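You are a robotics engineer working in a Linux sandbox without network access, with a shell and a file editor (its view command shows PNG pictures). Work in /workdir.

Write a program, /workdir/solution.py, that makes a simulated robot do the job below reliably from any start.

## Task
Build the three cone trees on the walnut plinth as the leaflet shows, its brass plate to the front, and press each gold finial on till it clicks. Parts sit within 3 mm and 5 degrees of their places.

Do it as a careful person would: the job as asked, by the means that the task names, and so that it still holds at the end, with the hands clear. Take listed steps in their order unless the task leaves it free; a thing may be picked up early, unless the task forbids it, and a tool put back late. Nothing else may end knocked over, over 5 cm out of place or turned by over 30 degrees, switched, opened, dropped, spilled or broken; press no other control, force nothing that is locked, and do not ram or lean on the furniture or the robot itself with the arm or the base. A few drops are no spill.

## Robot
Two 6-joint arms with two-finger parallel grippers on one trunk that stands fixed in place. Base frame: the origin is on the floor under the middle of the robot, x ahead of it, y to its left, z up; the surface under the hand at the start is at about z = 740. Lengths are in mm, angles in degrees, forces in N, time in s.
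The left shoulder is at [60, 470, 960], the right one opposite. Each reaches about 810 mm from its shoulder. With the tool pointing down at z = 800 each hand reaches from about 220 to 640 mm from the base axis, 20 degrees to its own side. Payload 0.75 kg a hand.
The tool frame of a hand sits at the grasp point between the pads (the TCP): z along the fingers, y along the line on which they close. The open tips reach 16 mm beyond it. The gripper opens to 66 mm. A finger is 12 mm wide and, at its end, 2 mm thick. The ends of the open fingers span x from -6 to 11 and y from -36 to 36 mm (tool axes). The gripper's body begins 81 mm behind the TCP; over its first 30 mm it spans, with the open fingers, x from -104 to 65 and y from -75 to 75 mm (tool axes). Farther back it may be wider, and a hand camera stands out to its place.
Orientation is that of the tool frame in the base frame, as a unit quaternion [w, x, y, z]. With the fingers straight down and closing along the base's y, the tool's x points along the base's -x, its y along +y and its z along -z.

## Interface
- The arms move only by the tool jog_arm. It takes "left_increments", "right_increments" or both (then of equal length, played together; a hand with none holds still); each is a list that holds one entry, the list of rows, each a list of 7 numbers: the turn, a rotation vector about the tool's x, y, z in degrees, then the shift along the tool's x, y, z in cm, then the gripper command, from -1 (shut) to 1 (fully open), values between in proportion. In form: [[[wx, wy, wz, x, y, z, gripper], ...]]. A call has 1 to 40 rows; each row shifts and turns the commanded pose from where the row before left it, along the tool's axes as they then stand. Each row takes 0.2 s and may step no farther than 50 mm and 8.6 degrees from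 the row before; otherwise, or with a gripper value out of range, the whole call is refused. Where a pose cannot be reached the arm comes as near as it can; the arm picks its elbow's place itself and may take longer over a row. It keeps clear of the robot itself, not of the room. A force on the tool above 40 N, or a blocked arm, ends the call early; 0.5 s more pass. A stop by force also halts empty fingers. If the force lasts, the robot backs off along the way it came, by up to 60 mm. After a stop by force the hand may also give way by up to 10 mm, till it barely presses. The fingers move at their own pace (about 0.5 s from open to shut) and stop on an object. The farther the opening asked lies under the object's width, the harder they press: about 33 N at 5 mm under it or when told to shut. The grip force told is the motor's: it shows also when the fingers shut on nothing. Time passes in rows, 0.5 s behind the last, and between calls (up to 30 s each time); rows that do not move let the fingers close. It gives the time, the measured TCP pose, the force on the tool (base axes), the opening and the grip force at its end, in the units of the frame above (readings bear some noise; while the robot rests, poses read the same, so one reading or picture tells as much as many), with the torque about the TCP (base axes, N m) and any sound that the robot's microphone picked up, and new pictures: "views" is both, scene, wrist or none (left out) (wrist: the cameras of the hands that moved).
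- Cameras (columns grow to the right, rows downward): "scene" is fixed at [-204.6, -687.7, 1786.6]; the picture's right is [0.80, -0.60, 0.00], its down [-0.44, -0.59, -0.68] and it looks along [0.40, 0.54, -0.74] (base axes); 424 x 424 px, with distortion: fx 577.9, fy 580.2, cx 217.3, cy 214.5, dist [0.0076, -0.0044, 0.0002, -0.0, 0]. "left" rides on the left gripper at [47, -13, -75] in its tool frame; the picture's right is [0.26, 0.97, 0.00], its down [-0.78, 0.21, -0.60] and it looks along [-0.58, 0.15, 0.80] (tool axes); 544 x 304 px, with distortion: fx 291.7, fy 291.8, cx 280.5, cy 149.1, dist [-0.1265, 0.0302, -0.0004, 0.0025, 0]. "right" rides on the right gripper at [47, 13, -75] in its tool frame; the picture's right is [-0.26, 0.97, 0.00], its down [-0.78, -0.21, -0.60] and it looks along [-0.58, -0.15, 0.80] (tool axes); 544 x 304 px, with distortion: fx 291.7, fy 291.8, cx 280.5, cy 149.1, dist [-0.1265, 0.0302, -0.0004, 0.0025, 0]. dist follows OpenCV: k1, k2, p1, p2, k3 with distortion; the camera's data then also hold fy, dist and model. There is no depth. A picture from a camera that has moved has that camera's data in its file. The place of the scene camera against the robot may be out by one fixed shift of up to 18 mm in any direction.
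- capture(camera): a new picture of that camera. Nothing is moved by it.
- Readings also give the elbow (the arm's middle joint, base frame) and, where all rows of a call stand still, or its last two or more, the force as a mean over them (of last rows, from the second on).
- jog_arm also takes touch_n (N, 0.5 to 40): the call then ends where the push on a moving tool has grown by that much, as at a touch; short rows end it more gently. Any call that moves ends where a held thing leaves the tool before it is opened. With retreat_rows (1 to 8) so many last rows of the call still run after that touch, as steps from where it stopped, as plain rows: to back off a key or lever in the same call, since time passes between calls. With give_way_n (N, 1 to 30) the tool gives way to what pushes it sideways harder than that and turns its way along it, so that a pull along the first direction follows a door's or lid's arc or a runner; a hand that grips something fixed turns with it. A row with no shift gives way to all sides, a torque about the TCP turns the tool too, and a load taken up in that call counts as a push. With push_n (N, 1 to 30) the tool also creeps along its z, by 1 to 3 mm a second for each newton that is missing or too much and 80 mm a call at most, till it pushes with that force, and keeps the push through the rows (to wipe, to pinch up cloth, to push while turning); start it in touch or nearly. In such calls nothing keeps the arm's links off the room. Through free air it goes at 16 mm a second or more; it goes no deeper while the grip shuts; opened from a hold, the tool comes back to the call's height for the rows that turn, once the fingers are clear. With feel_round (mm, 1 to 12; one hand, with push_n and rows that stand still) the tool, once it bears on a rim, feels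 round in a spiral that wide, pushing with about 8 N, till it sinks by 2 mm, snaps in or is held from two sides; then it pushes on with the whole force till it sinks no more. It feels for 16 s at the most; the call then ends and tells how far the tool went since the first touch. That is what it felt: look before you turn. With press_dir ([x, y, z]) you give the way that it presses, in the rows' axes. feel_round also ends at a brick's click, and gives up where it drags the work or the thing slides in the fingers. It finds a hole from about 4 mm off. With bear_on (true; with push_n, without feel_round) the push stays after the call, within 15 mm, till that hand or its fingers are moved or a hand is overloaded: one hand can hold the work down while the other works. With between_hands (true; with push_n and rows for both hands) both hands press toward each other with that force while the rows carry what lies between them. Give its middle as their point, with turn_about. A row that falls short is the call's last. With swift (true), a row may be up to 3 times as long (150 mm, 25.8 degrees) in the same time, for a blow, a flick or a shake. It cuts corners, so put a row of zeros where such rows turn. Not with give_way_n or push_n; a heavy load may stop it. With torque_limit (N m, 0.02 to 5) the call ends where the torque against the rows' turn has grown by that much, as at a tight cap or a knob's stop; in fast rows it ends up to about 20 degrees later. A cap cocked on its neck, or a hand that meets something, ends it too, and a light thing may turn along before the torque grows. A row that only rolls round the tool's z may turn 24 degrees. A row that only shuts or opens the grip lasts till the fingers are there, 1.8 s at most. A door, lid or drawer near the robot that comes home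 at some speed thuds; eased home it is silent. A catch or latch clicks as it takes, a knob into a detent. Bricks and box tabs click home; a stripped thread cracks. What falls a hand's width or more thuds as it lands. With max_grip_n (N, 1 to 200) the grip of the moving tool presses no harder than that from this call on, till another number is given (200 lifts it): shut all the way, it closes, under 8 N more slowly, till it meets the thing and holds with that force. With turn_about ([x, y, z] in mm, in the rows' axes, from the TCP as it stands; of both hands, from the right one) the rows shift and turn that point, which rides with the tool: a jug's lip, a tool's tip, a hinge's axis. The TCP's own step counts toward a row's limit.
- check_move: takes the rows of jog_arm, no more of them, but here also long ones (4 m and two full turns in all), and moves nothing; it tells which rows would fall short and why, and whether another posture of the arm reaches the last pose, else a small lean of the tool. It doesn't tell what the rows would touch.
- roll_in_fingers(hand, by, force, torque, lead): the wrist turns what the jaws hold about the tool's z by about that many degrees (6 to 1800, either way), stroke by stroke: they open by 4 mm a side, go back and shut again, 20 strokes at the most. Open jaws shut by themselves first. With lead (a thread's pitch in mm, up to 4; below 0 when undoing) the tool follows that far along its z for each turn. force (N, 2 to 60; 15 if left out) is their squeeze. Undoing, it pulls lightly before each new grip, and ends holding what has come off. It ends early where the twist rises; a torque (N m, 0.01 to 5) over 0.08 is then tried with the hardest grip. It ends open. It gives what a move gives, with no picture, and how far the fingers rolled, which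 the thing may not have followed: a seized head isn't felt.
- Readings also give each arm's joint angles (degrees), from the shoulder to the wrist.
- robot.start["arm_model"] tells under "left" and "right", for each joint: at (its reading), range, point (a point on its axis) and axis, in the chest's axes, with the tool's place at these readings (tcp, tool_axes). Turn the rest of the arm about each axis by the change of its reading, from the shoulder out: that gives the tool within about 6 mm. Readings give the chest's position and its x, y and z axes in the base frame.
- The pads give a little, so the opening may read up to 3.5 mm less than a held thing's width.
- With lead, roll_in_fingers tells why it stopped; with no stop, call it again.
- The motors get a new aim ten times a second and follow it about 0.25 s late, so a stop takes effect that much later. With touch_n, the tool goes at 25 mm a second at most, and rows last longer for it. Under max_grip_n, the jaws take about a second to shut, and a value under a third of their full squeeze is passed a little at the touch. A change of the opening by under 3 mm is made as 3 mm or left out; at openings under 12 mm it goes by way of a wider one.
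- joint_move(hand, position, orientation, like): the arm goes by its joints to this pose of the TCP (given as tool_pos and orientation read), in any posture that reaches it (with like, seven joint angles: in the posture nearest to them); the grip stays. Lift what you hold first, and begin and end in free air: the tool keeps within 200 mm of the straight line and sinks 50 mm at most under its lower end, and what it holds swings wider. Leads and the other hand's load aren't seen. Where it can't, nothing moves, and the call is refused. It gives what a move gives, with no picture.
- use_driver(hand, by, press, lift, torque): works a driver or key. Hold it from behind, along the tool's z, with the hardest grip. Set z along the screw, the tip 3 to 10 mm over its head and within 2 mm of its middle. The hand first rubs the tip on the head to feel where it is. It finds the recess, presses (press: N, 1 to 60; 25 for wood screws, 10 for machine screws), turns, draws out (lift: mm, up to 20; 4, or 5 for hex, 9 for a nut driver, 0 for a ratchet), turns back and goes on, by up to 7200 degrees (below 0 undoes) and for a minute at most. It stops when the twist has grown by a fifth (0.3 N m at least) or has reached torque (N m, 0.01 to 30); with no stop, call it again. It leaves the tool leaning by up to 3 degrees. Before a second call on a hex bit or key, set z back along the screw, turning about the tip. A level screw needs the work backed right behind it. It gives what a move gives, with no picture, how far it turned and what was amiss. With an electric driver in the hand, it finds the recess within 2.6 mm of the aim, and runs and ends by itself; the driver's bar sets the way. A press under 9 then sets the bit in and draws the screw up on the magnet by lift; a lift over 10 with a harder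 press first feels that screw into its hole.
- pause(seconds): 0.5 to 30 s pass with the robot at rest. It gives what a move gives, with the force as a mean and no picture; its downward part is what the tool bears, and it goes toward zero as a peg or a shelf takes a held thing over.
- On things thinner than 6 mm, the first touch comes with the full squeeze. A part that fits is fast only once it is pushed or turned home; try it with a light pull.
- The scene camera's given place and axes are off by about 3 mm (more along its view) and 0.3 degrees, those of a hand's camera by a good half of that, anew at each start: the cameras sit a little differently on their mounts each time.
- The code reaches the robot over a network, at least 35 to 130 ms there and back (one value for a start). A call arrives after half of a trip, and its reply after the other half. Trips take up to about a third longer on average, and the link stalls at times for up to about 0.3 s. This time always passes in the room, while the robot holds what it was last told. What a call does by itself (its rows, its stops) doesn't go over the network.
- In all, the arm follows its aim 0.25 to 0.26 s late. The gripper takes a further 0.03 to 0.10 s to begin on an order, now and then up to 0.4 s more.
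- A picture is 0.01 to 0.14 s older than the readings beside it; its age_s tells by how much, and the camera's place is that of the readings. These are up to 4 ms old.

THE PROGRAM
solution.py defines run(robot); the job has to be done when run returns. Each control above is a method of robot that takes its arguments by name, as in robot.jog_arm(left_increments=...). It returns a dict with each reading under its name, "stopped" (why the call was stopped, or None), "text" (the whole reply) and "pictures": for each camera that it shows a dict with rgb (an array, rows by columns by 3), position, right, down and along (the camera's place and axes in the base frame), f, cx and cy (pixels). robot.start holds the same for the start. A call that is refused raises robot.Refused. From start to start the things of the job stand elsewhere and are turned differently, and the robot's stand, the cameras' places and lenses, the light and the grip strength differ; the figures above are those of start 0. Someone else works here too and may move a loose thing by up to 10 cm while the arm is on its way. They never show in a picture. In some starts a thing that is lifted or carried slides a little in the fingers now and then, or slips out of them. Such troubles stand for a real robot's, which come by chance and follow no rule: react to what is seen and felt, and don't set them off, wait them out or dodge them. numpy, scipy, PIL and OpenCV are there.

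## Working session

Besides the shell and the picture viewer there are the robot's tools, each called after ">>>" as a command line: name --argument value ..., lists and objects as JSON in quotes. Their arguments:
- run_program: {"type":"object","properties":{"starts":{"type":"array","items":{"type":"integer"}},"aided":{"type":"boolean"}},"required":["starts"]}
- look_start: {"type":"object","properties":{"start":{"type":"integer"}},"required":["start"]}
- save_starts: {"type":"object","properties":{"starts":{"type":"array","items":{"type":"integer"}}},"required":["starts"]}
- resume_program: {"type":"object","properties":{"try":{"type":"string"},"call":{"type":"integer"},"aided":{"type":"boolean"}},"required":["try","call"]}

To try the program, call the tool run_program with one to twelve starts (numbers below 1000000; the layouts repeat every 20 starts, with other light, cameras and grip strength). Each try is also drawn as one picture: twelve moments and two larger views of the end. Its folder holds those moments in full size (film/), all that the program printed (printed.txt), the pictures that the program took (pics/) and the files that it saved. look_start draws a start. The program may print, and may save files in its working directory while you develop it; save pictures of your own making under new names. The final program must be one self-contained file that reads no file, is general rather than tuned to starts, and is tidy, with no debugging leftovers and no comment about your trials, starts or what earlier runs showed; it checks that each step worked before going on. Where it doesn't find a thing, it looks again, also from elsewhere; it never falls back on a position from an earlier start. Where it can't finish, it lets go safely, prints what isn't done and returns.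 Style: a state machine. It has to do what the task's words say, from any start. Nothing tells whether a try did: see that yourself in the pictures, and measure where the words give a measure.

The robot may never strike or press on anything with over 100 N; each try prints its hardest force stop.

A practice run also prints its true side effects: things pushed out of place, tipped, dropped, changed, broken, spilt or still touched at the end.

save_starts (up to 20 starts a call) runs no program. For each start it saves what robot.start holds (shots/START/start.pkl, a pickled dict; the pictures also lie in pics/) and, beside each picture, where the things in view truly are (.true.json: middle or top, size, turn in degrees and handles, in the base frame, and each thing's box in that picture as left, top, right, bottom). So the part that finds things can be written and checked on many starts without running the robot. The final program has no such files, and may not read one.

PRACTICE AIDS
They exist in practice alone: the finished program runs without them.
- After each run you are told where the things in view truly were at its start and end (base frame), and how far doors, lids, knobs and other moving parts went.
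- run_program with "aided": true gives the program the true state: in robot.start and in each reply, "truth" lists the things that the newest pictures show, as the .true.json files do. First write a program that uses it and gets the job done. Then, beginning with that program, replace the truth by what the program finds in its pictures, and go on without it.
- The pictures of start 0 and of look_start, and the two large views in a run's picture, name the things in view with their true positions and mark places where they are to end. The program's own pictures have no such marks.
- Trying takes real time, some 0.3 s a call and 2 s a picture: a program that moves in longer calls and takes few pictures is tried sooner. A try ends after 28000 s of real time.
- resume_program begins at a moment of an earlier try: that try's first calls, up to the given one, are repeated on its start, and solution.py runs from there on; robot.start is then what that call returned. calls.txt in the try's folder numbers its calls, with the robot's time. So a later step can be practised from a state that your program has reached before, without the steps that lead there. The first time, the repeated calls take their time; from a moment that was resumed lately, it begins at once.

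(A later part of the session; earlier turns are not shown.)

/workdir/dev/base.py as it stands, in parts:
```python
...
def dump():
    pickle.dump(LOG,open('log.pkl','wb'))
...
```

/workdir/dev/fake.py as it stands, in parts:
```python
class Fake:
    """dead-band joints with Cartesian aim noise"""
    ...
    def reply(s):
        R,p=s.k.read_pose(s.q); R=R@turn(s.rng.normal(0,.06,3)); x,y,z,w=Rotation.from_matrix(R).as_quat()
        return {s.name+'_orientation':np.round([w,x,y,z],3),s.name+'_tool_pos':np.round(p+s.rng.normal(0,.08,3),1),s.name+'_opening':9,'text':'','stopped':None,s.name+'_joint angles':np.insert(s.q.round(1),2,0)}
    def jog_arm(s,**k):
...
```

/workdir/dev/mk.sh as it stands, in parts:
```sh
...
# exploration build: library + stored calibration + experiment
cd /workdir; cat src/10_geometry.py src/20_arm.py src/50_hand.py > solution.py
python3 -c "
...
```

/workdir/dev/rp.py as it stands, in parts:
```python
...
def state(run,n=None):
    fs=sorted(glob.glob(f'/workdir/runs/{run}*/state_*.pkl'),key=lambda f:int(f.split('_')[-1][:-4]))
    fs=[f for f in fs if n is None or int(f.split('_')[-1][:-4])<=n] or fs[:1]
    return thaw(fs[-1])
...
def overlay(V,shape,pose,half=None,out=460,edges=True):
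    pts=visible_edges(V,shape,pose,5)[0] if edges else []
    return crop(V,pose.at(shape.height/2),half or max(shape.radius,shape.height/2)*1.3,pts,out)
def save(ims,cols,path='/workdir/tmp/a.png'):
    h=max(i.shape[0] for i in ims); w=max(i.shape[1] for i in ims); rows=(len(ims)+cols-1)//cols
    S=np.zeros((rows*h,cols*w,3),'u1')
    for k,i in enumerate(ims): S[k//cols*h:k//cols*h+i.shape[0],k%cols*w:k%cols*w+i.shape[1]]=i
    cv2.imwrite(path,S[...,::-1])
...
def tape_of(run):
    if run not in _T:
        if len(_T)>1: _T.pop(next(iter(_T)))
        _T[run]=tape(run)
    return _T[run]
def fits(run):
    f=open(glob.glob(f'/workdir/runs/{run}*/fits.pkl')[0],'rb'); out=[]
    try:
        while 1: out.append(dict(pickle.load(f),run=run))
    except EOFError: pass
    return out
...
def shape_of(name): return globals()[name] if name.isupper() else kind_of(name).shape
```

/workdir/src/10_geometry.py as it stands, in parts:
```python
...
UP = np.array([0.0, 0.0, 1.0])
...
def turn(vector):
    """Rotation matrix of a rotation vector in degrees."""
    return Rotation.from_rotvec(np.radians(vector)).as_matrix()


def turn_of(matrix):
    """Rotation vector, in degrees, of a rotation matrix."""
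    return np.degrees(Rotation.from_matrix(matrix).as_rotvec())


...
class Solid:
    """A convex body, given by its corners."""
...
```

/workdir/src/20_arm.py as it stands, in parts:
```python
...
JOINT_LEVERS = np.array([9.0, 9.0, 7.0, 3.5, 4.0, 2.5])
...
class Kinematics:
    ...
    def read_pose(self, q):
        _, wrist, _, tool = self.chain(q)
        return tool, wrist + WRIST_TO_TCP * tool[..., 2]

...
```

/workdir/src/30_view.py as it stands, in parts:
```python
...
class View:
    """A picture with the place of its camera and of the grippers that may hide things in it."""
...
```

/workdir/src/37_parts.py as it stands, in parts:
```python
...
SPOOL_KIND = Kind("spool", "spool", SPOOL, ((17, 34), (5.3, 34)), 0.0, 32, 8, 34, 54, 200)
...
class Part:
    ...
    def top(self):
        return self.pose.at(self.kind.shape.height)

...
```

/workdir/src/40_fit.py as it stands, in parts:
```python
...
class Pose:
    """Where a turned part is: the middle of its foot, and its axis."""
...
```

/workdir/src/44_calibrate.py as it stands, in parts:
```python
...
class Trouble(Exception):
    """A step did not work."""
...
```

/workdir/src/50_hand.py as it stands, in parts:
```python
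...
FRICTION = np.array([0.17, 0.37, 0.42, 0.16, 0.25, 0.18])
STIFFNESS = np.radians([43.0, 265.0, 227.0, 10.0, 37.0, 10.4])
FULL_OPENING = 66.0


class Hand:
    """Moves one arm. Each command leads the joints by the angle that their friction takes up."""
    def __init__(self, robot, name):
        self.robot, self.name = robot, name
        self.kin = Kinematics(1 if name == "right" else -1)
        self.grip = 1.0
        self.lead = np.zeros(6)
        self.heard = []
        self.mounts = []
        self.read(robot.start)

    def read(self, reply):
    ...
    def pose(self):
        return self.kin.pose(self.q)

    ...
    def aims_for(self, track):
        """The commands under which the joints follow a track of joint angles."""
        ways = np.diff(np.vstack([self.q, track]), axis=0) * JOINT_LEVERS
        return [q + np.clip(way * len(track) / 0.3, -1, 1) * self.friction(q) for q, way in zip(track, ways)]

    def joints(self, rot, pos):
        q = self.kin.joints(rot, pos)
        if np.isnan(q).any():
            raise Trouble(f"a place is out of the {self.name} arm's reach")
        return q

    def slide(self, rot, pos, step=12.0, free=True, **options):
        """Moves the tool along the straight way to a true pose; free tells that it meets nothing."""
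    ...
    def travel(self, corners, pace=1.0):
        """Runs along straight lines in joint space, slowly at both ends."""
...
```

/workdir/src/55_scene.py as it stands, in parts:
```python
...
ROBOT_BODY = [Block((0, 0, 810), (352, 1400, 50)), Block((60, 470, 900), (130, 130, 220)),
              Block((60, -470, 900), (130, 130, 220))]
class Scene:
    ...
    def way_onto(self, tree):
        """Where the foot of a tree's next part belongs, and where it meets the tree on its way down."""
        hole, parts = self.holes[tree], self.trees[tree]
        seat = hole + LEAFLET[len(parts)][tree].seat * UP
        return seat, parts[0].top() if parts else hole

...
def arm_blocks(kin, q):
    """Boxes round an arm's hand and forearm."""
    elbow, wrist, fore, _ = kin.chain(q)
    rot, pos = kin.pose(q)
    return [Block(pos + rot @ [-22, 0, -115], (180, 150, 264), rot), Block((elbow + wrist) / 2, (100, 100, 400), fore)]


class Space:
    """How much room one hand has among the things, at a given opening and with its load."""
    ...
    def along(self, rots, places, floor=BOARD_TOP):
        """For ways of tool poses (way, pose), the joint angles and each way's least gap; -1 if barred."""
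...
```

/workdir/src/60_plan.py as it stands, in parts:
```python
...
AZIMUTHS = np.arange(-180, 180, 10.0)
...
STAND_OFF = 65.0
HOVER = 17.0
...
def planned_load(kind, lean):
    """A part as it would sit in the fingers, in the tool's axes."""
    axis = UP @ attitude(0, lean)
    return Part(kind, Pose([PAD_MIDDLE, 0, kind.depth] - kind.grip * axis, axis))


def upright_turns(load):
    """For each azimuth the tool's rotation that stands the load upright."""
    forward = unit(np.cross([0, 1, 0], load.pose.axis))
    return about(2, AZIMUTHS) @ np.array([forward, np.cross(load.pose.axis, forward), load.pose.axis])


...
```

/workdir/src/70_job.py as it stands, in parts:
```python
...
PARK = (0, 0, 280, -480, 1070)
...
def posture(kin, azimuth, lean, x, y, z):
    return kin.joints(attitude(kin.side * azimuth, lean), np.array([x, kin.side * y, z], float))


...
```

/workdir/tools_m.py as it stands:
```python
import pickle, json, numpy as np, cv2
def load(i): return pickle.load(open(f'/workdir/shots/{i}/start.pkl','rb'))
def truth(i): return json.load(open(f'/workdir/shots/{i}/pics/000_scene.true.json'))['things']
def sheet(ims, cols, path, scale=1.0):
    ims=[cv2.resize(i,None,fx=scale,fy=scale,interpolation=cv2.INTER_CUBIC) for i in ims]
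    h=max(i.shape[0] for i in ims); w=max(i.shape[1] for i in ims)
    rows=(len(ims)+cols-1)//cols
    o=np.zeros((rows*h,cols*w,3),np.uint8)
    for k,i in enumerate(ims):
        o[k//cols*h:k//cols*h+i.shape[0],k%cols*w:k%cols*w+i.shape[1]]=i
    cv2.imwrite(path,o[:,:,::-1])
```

```bash
cd /workdir && cat dev/fake.py; cat dev/t19.py
```

```text
class Fake:
    """dead-band joints with Cartesian aim noise"""
    def __init__(s,name,q,seed=0,sp=.3,sr=.145,walk=1.4,fscale=1.):
        s.name=name; s.k=Kinematics(1 if name=='right' else -1); s.rng=np.random.default_rng(seed); s.q=np.array(q,float); s.R,s.p=s.k.read_pose(s.q)
        s.sp,s.sr,s.walk=sp,sr,walk; s.fs=fscale*np.exp(s.rng.normal(0,.15,6)); s.calls=0; s.start=s.reply()
    def reply(s):
        R,p=s.k.read_pose(s.q); R=R@turn(s.rng.normal(0,.06,3)); x,y,z,w=Rotation.from_matrix(R).as_quat()
        return {s.name+'_orientation':np.round([w,x,y,z],3),s.name+'_tool_pos':np.round(p+s.rng.normal(0,.08,3),1),s.name+'_opening':9,'text':'','stopped':None,s.name+'_joint angles':np.insert(s.q.round(1),2,0)}
    def jog_arm(s,**k):
        s.calls+=1; rows=np.array(k[s.name+'_increments'][0])
        if abs(rows[:,:6]).max()==0: return s.reply()
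        n_p=s.rng.normal(0,s.sp,3); n_r=s.rng.normal(0,s.sr,3); s.p=s.p+s.rng.normal(0,s.sp*s.walk,3)
        for row in rows:
            s.p=s.p+s.R@row[3:6]*10; s.R=s.R@turn(row[:3]); aim=s.k.read_joints(s.R@turn(n_r),s.p+n_p)
            if np.isnan(aim).any(): continue
            f=s.fs*(FRICTION+np.array([0,.00163*np.linalg.norm((s.k.chain(s.q)[1]-s.k.shoulder)[:2]),0,0,0,0]))
            s.q=np.clip(s.q,aim-f,aim+f)
        return s.reply()
src=open('/workdir/dev/t17.py').read().split("if __name__")[0]; exec(src)
class HC(Hand):
    g=.5; sym=True; thr=.3; kap=0.; centre=False
    def send(self,aims,**k):
        self.q0=self.q; super().send(aims,**k)
    def make_up(self):
        f=self.friction(self.q); d=self.q-self.q0; ex=np.clip(self.lead,-f,f)
        if self.sym: ex=np.where(np.abs(d)*JOINT_LEVERS>.9,np.sign(d)*f,ex)
        g=1 if np.linalg.norm(d*JOINT_LEVERS)>40 else self.g
        self.lead=self.lead+g*(ex-self.lead)
    def aims_for(self,track):
        aims=[]; lead=np.clip(self.lead,-self.friction(self.q),self.friction(self.q))
        for q in track:
            d=q-self.q; w=np.clip(d*JOINT_LEVERS/self.thr,-1,1)
            aims.append(q+w*(self.friction(q)-self.kap*np.array([.08,.1,.2,.2,.15,.2])))
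        return aims
def two(mv,at,*a):
    for z in (9,5,2,-1): mv(z)
def run_all(name,H,strat):
    r=np.array([[trial(H,q,s,strat) for s in range(70)] for q in POST])
    print('%-26s'%name,'med',np.median(r[...,0],1),'p<1.2 %.2f'%(r[...,0]<1.2).mean(),'zsd',r[...,1].std(1),'zmean %.1f'%r[...,1].mean(),'n %.1f'%r[...,2].mean(),flush=True)
run_all('cur two',Hand,two)
for g,sym,thr,kap in ((.5,0,.3,0),(.5,1,.3,0),(.3,1,.3,0),(.5,1,.3,.7),(.5,1,1,0),(.5,1,1,.5),(.5,0,1,.5),(.5,1,2,0),(.7,1,1,.5),(.5,1,.5,1.)):
    HC.g,HC.sym,HC.thr,HC.kap=g,sym,thr,kap; run_all(f'{g,sym,thr,kap} two',HC,two)
```

```bash
cd /workdir && python3 - <<'E'
def sub(path, old, new):
    s=open(path).read(); assert s.count(old)==1,(path,old[:40],s.count(old)); open(path,'w').write(s.replace(old,new))
s=open('src/50_hand.py').read()
i,j=s.index('    def send('),s.index('    def aims_for')
s=s[:i]+'''    def rows_to(self, aims):
        """The rows that lead from the last command through some sets of joint angles."""
        track = [self.q + self.lead]
        for aim in aims:
            rot, pos = self.kin.read_pose(np.array([track[-1], aim]))
            size = max(np.linalg.norm(pos[1] - pos[0]) / 42, np.linalg.norm(turn_of(rot[0].T @ rot[1])) / 7.5)
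            track += list(np.linspace(track[-1], aim, int(size) + 2)[1:])
        rot, pos = self.kin.read_pose(np.array(track))
        return [[*turn_of(rot[i].T @ rot[i + 1]), *((pos[i + 1] - pos[i]) @ rot[i] / 10), self.grip]
                for i in range(len(track) - 1)]

    def send(self, aims, rest=0, **options):
        """Commands the joint angles in turn, and then so many rows of rest."""
        rows = np.array(self.rows_to(aims) + [[0, 0, 0, 0, 0, 0, self.grip]] * rest, float).tolist()
        before, command = self.q, aims[-1] if len(aims) else self.q + self.lead
        for i in range(0, len(rows), 40):
            try:
                self.read(self.robot.jog_arm(**{self.name + "_increments": [rows[i:i + 40]]}, views="none", **options))
            except self.robot.Refused as refusal:
                raise Trouble(f"a move was refused: {refusal}") from refusal
            if self.reply["stopped"] or "out of reach" in self.reply["text"]:
                self.lead = np.zeros(6)
                raise Trouble(f"the {self.name} arm stopped early: {self.reply['stopped'] or 'out of reach'}")
        self.lead = command - self.q
        self.sliding = self.sense * (self.sense * (self.q - before) * JOINT_LEVERS > SLIDE)

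    def make_up(self, share, expected=0.0):
        """Has the next commands make up for a share of the joints' lag that friction doesn't explain."""
        lag, friction = self.lead - expected, self.friction(self.q)
        explained = np.where(self.sliding != 0, self.sliding * friction, np.clip(lag, -friction, friction))
        self.lead = self.lead - share * (lag - explained)

'''+s[j:]
s=s.replace('''        return [q + np.clip(way * len(track) / 0.3, -1, 1) * self.friction(q) for q, way in zip(track, ways)]''','''        senses = np.clip(ways * len(track) / 0.3, -1, 1)
        self.sense = np.trunc(senses[-1])
        return [q + sense * self.friction(q) for q, sense in zip(track, senses)]''')
s=s.replace("        self.lead = np.zeros(6)\n        self.heard","        self.lead = self.sense = self.sliding = np.zeros(6)\n        self.heard")
s=s.replace("FULL_OPENING = 66.0\n","FULL_OPENING = 66.0\nSLIDE = 2.0\n")
open('src/50_hand.py','w').write(s)
E
cat > dev/t27.py <<'E'
exec(open('/workdir/dev/lib.py').read()); exec(open('/workdir/dev/fake.py').read()); Fake.Refused=KeyError
POST=[[62.9,54,66,-3,30,10],[35,49,73,-36,34,60],[58,34,103,-46,52,120],[55,34,58,-16,57,28],[20,20,130,10,35,-40]]
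def trial(q,seed):
    q=np.array(q,float); F=Fake('right',q+[-20,-30,20,0,20,0],seed,fscale=.85); H=Hand(F,'right'); F.p=F.p+F.rng.normal(0,6,3); F.R=F.R@turn(F.rng.normal(0,.3,3))
    rot,pos=H.kin.pose(q); out=[]
    H.travel(H.kin.joints(rot,pos+40*UP)[None]); out.append(H.pose()[1]-pos-40*UP)
    for z in (17,8,5,2.5,0,-2.5,-10,-18,-26):
        H.slide(rot,pos+z*UP,step=5 if z<2 else 12); out.append(H.pose()[1]-pos-z*UP)
    return out
F0=FRICTION.copy()
for SLIDE in (1e9,4,2,1):
    r=np.array([[trial(q,s) for s in range(50)] for q in POST]); lat=np.linalg.norm(r[...,:2],axis=-1)
    print(SLIDE,'lat',np.median(lat,(0,1)),'p90',np.percentile(lat,90,(0,1))[4:6],'\n     z',r[...,2].mean((0,1)),'\n     sd',r[...,2].std((0,1)))
E
python3 dev/t27.py
```

```text
1000000000.0 lat [6.83 2.36 1.54 1.13 1.02 0.98 0.96 1.03 1.18 1.07] p90 [2.35 2.3 ] 
     z [-0.7  -2.49 -2.   -1.8  -1.84 -1.46 -1.43 -2.27 -2.16 -2.33] 
     sd [6.39 5.47 4.57 3.88 3.6  2.91 2.77 2.77 2.9  2.61]
4 lat [6.83 1.06 0.85 0.72 0.85 0.87 0.88 0.88 1.03 0.97] p90 [1.77 1.91] 
     z [-0.7   0.46 -0.15  0.23 -0.24  0.26 -0.33 -0.03 -0.29  0.19] 
     sd [6.39 2.19 1.64 1.72 1.77 2.1  1.78 1.72 1.66 1.68]
2 lat [6.83 1.07 0.88 0.78 0.9  0.85 0.84 0.99 1.03 0.96] p90 [1.83 1.62] 
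     z [-0.7   0.46 -0.17  0.25 -0.23  0.34 -0.33  0.11 -0.27  0.15] 
     sd [6.39 2.19 1.66 1.74 1.79 2.02 1.84 1.7  1.75 1.67]
1 lat [6.83 1.07 0.88 0.8  0.95 0.86 0.87 0.93 1.04 0.98] p90 [1.85 1.66] 
     z [-0.7   0.46 -0.17  0.24 -0.21  0.29 -0.29  0.08 -0.26  0.19] 
     sd [6.39 2.19 1.66 1.75 1.79 1.95 1.82 1.67 1.74 1.69]
```

```bash
cd /workdir && sed -i 's/^SLIDE = 2.0/SLIDE = 3.0/' src/50_hand.py && sed -n '131,141p' runs/023_start44/log.txt | grep "held\|grip" | cut -c1-120; grep -B3 "TROUBLE 287" runs/023_start42/log.txt | cut -c1-120; cat > dev/t28.py <<'E'
exec(open('/workdir/dev/rp.py').read())
for run,n,h in (('023_start44',271,1),('023_start42',287,0)):
    S=state(run,n); sc=S['scene']; kin=S['hands'][h].kin; other=S['hands'][1-h].kin
    things=sc.things()+ROBOT_BODY+arm_blocks(other,posture(other,*PARK))
    for lean in (25,35,45):
        load=planned_load(SPOOL_KIND,lean); seat,entry=sc.way_onto(1); rots=upright_turns(load)
        places = np.linspace(entry + HOVER * UP, seat + 2 * UP, 5) - (rots @ load.pose.foot)[:, None]
        ways=np.concatenate([places,places[:, -1:] - np.array([[0.4], [1]]) * STAND_OFF * rots[:, None, :, 2]],1)
        q,g=Space(kin,things,54).along(rots[:,None],ways)
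        print(run,lean,[(int(a),round(float(x),1)) for a,x in zip(AZIMUTHS,g) if x>-1])
    print([ (p.kind.name,p.top().round(1)) for t in sc.trees for p in t], sc.holes[1])
E
python3 dev/t28.py
```

```text
   grip [0.2 0.  5.8] lean 35.0 open 32.0 y off -0.7
   held 271 [-0.1 -0.2  5.1] lean 35.1 side -0.0 sup 0.67 open 32.0 mid [273.9  74.8 808.6] T[279.0, 70.0, 808.0] 0
[286 t369 c23] carry
   held 287 [0.9 0.4 5.2] lean 34.5 side 0.4 sup 0.66 open 32.0 mid [319.5 -31.8 804.7] T[314.0, -34.0, 804.0] 0
[287 t369 c23] sight
   TROUBLE 287 no room to put the spool in its place
023_start44 25 [(10, 0.0), (20, 0.0), (30, 0.0), (40, 0.0), (50, 0.0), (60, 0.0), (70, 0.0), (80, 0.0), (90, 0.0), (100, 0.0)]
023_start44 35 [(0, 5.5), (10, 5.5), (20, 5.5), (30, 5.5), (40, 0.5), (50, 0.0), (60, 0.0), (70, 2.8), (80, 4.8), (90, 0.0), (100, 0.0), (110, 3.5)]
023_start44 45 [(-10, 12.0), (0, 12.0), (10, 12.0), (20, 12.0), (30, 11.0), (80, 0.0), (90, 0.0), (100, 0.0), (110, 0.0), (120, 0.0)]
[('short rod', array([401.9, -61.2, 904.3])), ('spool', array([402.6, -61.1, 808.7])), ('long rod', array([402.1,  42.7, 943.6])), ('medium rod', array([401.5, 146.4, 923.2])), ('spool', array([401.1, 145.4, 807.8]))] [400.88  42.74 774.15]
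023_start42 25 [(-80, 0.0), (-70, 0.0), (-60, 0.0), (-50, 0.0), (-40, 0.0), (-30, 0.0)]
023_start42 35 [(-100, 0.0), (-90, 0.0), (-80, 0.0), (-70, 0.0), (-60, 0.0), (-50, 0.0), (-40, 0.5), (-30, 5.5), (-20, 5.5), (-10, 5.5)]
023_start42 45 [(-110, 0.0), (-100, 0.0), (-90, 0.0), (-80, 0.0), (-40, 0.5), (-30, 11.0), (-20, 11.8), (-10, 11.8), (0, 11.8)]
[('short rod', array([ 410.1, -162.9,  904.4])), ('spool', array([ 408.5, -162.1,  807.8])), ('long rod', array([410.5, -59. , 942.6])), ('medium rod', array([410.5,  46.8, 923.4])), ('spool', array([411.7,  45.6, 808. ]))] [410.21 -58.84 773.08]
```

```bash
cd /workdir
cat > dev/mk_samples.py <<'E'
exec(open('/workdir/dev/rp.py').read())
OUT=[]
for run in sys.argv[1:]:
    T=tape_of(run); F=fits(run); last=None
    for f in F:
        if f['who']=='look' and f['spread'][0]>2: continue
        if len(f['views'])>2 or not f['views']: continue
        f['pics']=[T[v[0]][2]['pictures'][T[v[0]][1]['camera']] for v in f['views']]; OUT.append(f)
import collections; print(collections.Counter((f['name'].split()[-1],f['who']) for f in OUT))
for key in {f['name'].split()[-1] for f in OUT}: pickle.dump([f for f in OUT if f['name'].split()[-1]==key],open(f'/workdir/tmp/s_{key}.pkl','wb'))
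E
python3 dev/mk_samples.py 023_start41 023_start42 023_start44 023_start45 023_start47 023_start49
cat >> dev/rp.py <<'E'
def samples(key):
    F=pickle.load(open(f'/workdir/tmp/s_{key}.pkl','rb'))
    for f in F:
        f['V']=[]
        for (n,rot,eye,screens,tool),pic in zip(f['views'],f['pics']):
            V=View(pic); V.rot,V.eye,V.tool=rot,eye,tool; V.screens=[(a,b,[Solid(x) for x in c]) for a,b,c in screens]; f['V'].append(V)
    return F
E
cat > dev/t29.py <<'E'
exec(open('/workdir/dev/rp.py').read())
ims=[]
for key,sel,half in (('finial',[('approach',0),('look',0),('look',7),('see_seated',0)],20),('TENON',[('see_mark',0),('see_mark',3),('see_mark',7),('see_mark',10)],20)):
    F=samples(key)
    for w,i in sel:
        f=[f for f in F if f['who']==w][i]; V=f['V'][-1]; p=Pose(*f['pose']); sh=shape_of(f['name']); ims.append(np.vstack([overlay(V,sh,p,half,370,False)[35:335],overlay(V,sh,p,half,370)[35:335]]))
save(ims,4)
E
python3 dev/t29.py
```

```text
Counter({('spool', 'look'): 143, ('cone', 'look'): 90, ('disc', 'look'): 78, ('rod', 'look'): 75, ('ROD_TOP', 'see_mark'): 59, ('collar', 'look'): 53, ('finial', 'look'): 34, ('spool', 'approach'): 22, ('disc', 'approach'): 21, ('rod', 'approach'): 18, ('HOLE', 'see_mark'): 18, ('rod', 'see_seated'): 18, ('spool', 'see_seated'): 18, ('disc', 'see_seated'): 18, ('cone', 'approach'): 17, ('cone', 'see_seated'): 16, ('TENON', 'see_mark'): 15, ('collar', 'approach'): 10, ('collar', 'see_seated'): 8, ('finial', 'approach'): 6, ('finial', 'see_seated'): 2})
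```

View /workdir/tmp/a.png

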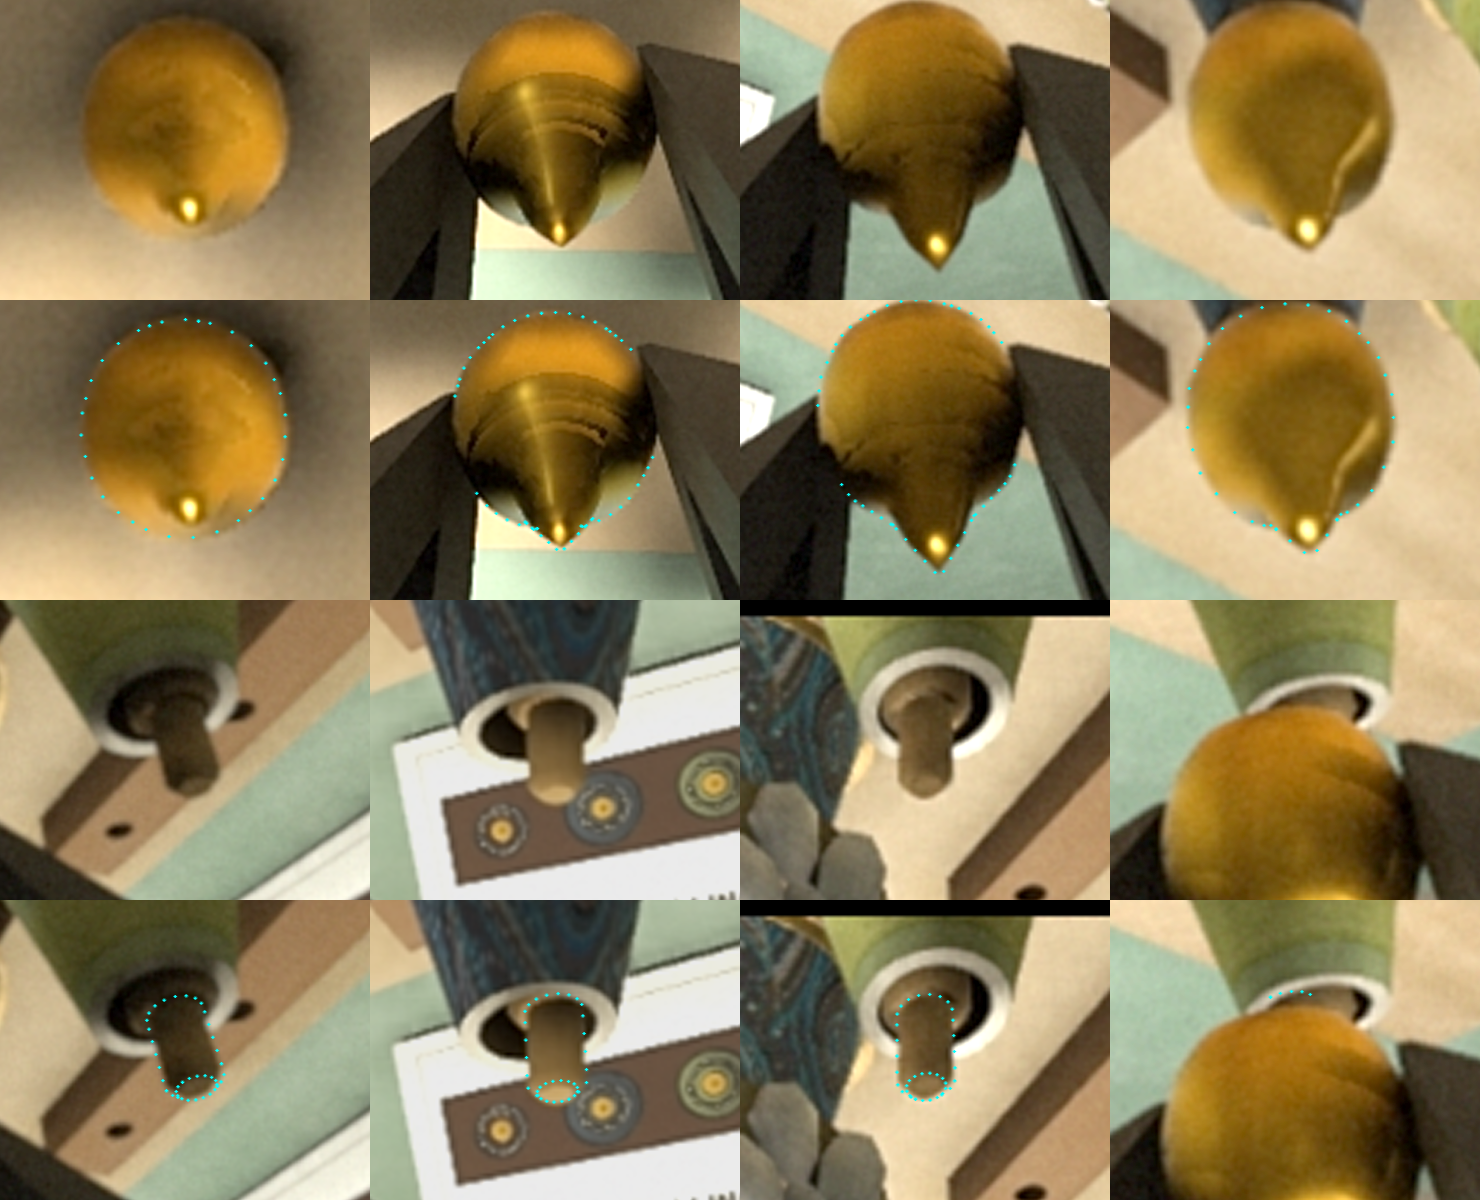

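```bash
cd /workdir; wc -l src/*.py; cat build.sh; ls runs | tail -20
```

```text
   88 src/10_geometry.py
   92 src/20_arm.py
   32 src/25_gripper.py
   97 src/30_view.py
   83 src/35_shape.py
  115 src/37_parts.py
  114 src/40_fit.py
   44 src/42_holes.py
  126 src/44_calibrate.py
  189 src/46_find.py
  151 src/50_hand.py
  190 src/55_scene.py
   87 src/60_plan.py
   98 src/65_hold.py
  306 src/70_job.py
 1812 total
#!/bin/bash
cd /workdir; cat src/*.py > solution.py; [ "$1" = final ] || cat dev/wrap.py >> solution.py; python3 -m py_compile solution.py && python3 -m pyflakes solution.py 2>/dev/null | head
017_start23
017_start27
017_start28
017_start29
017_start33
017_start35
017_start38
018_start23
019_start23
020_start0
021_start23
022_start23
022_start27
022_start29
023_start41
023_start42
023_start44
023_start45
023_start47
023_start49
```

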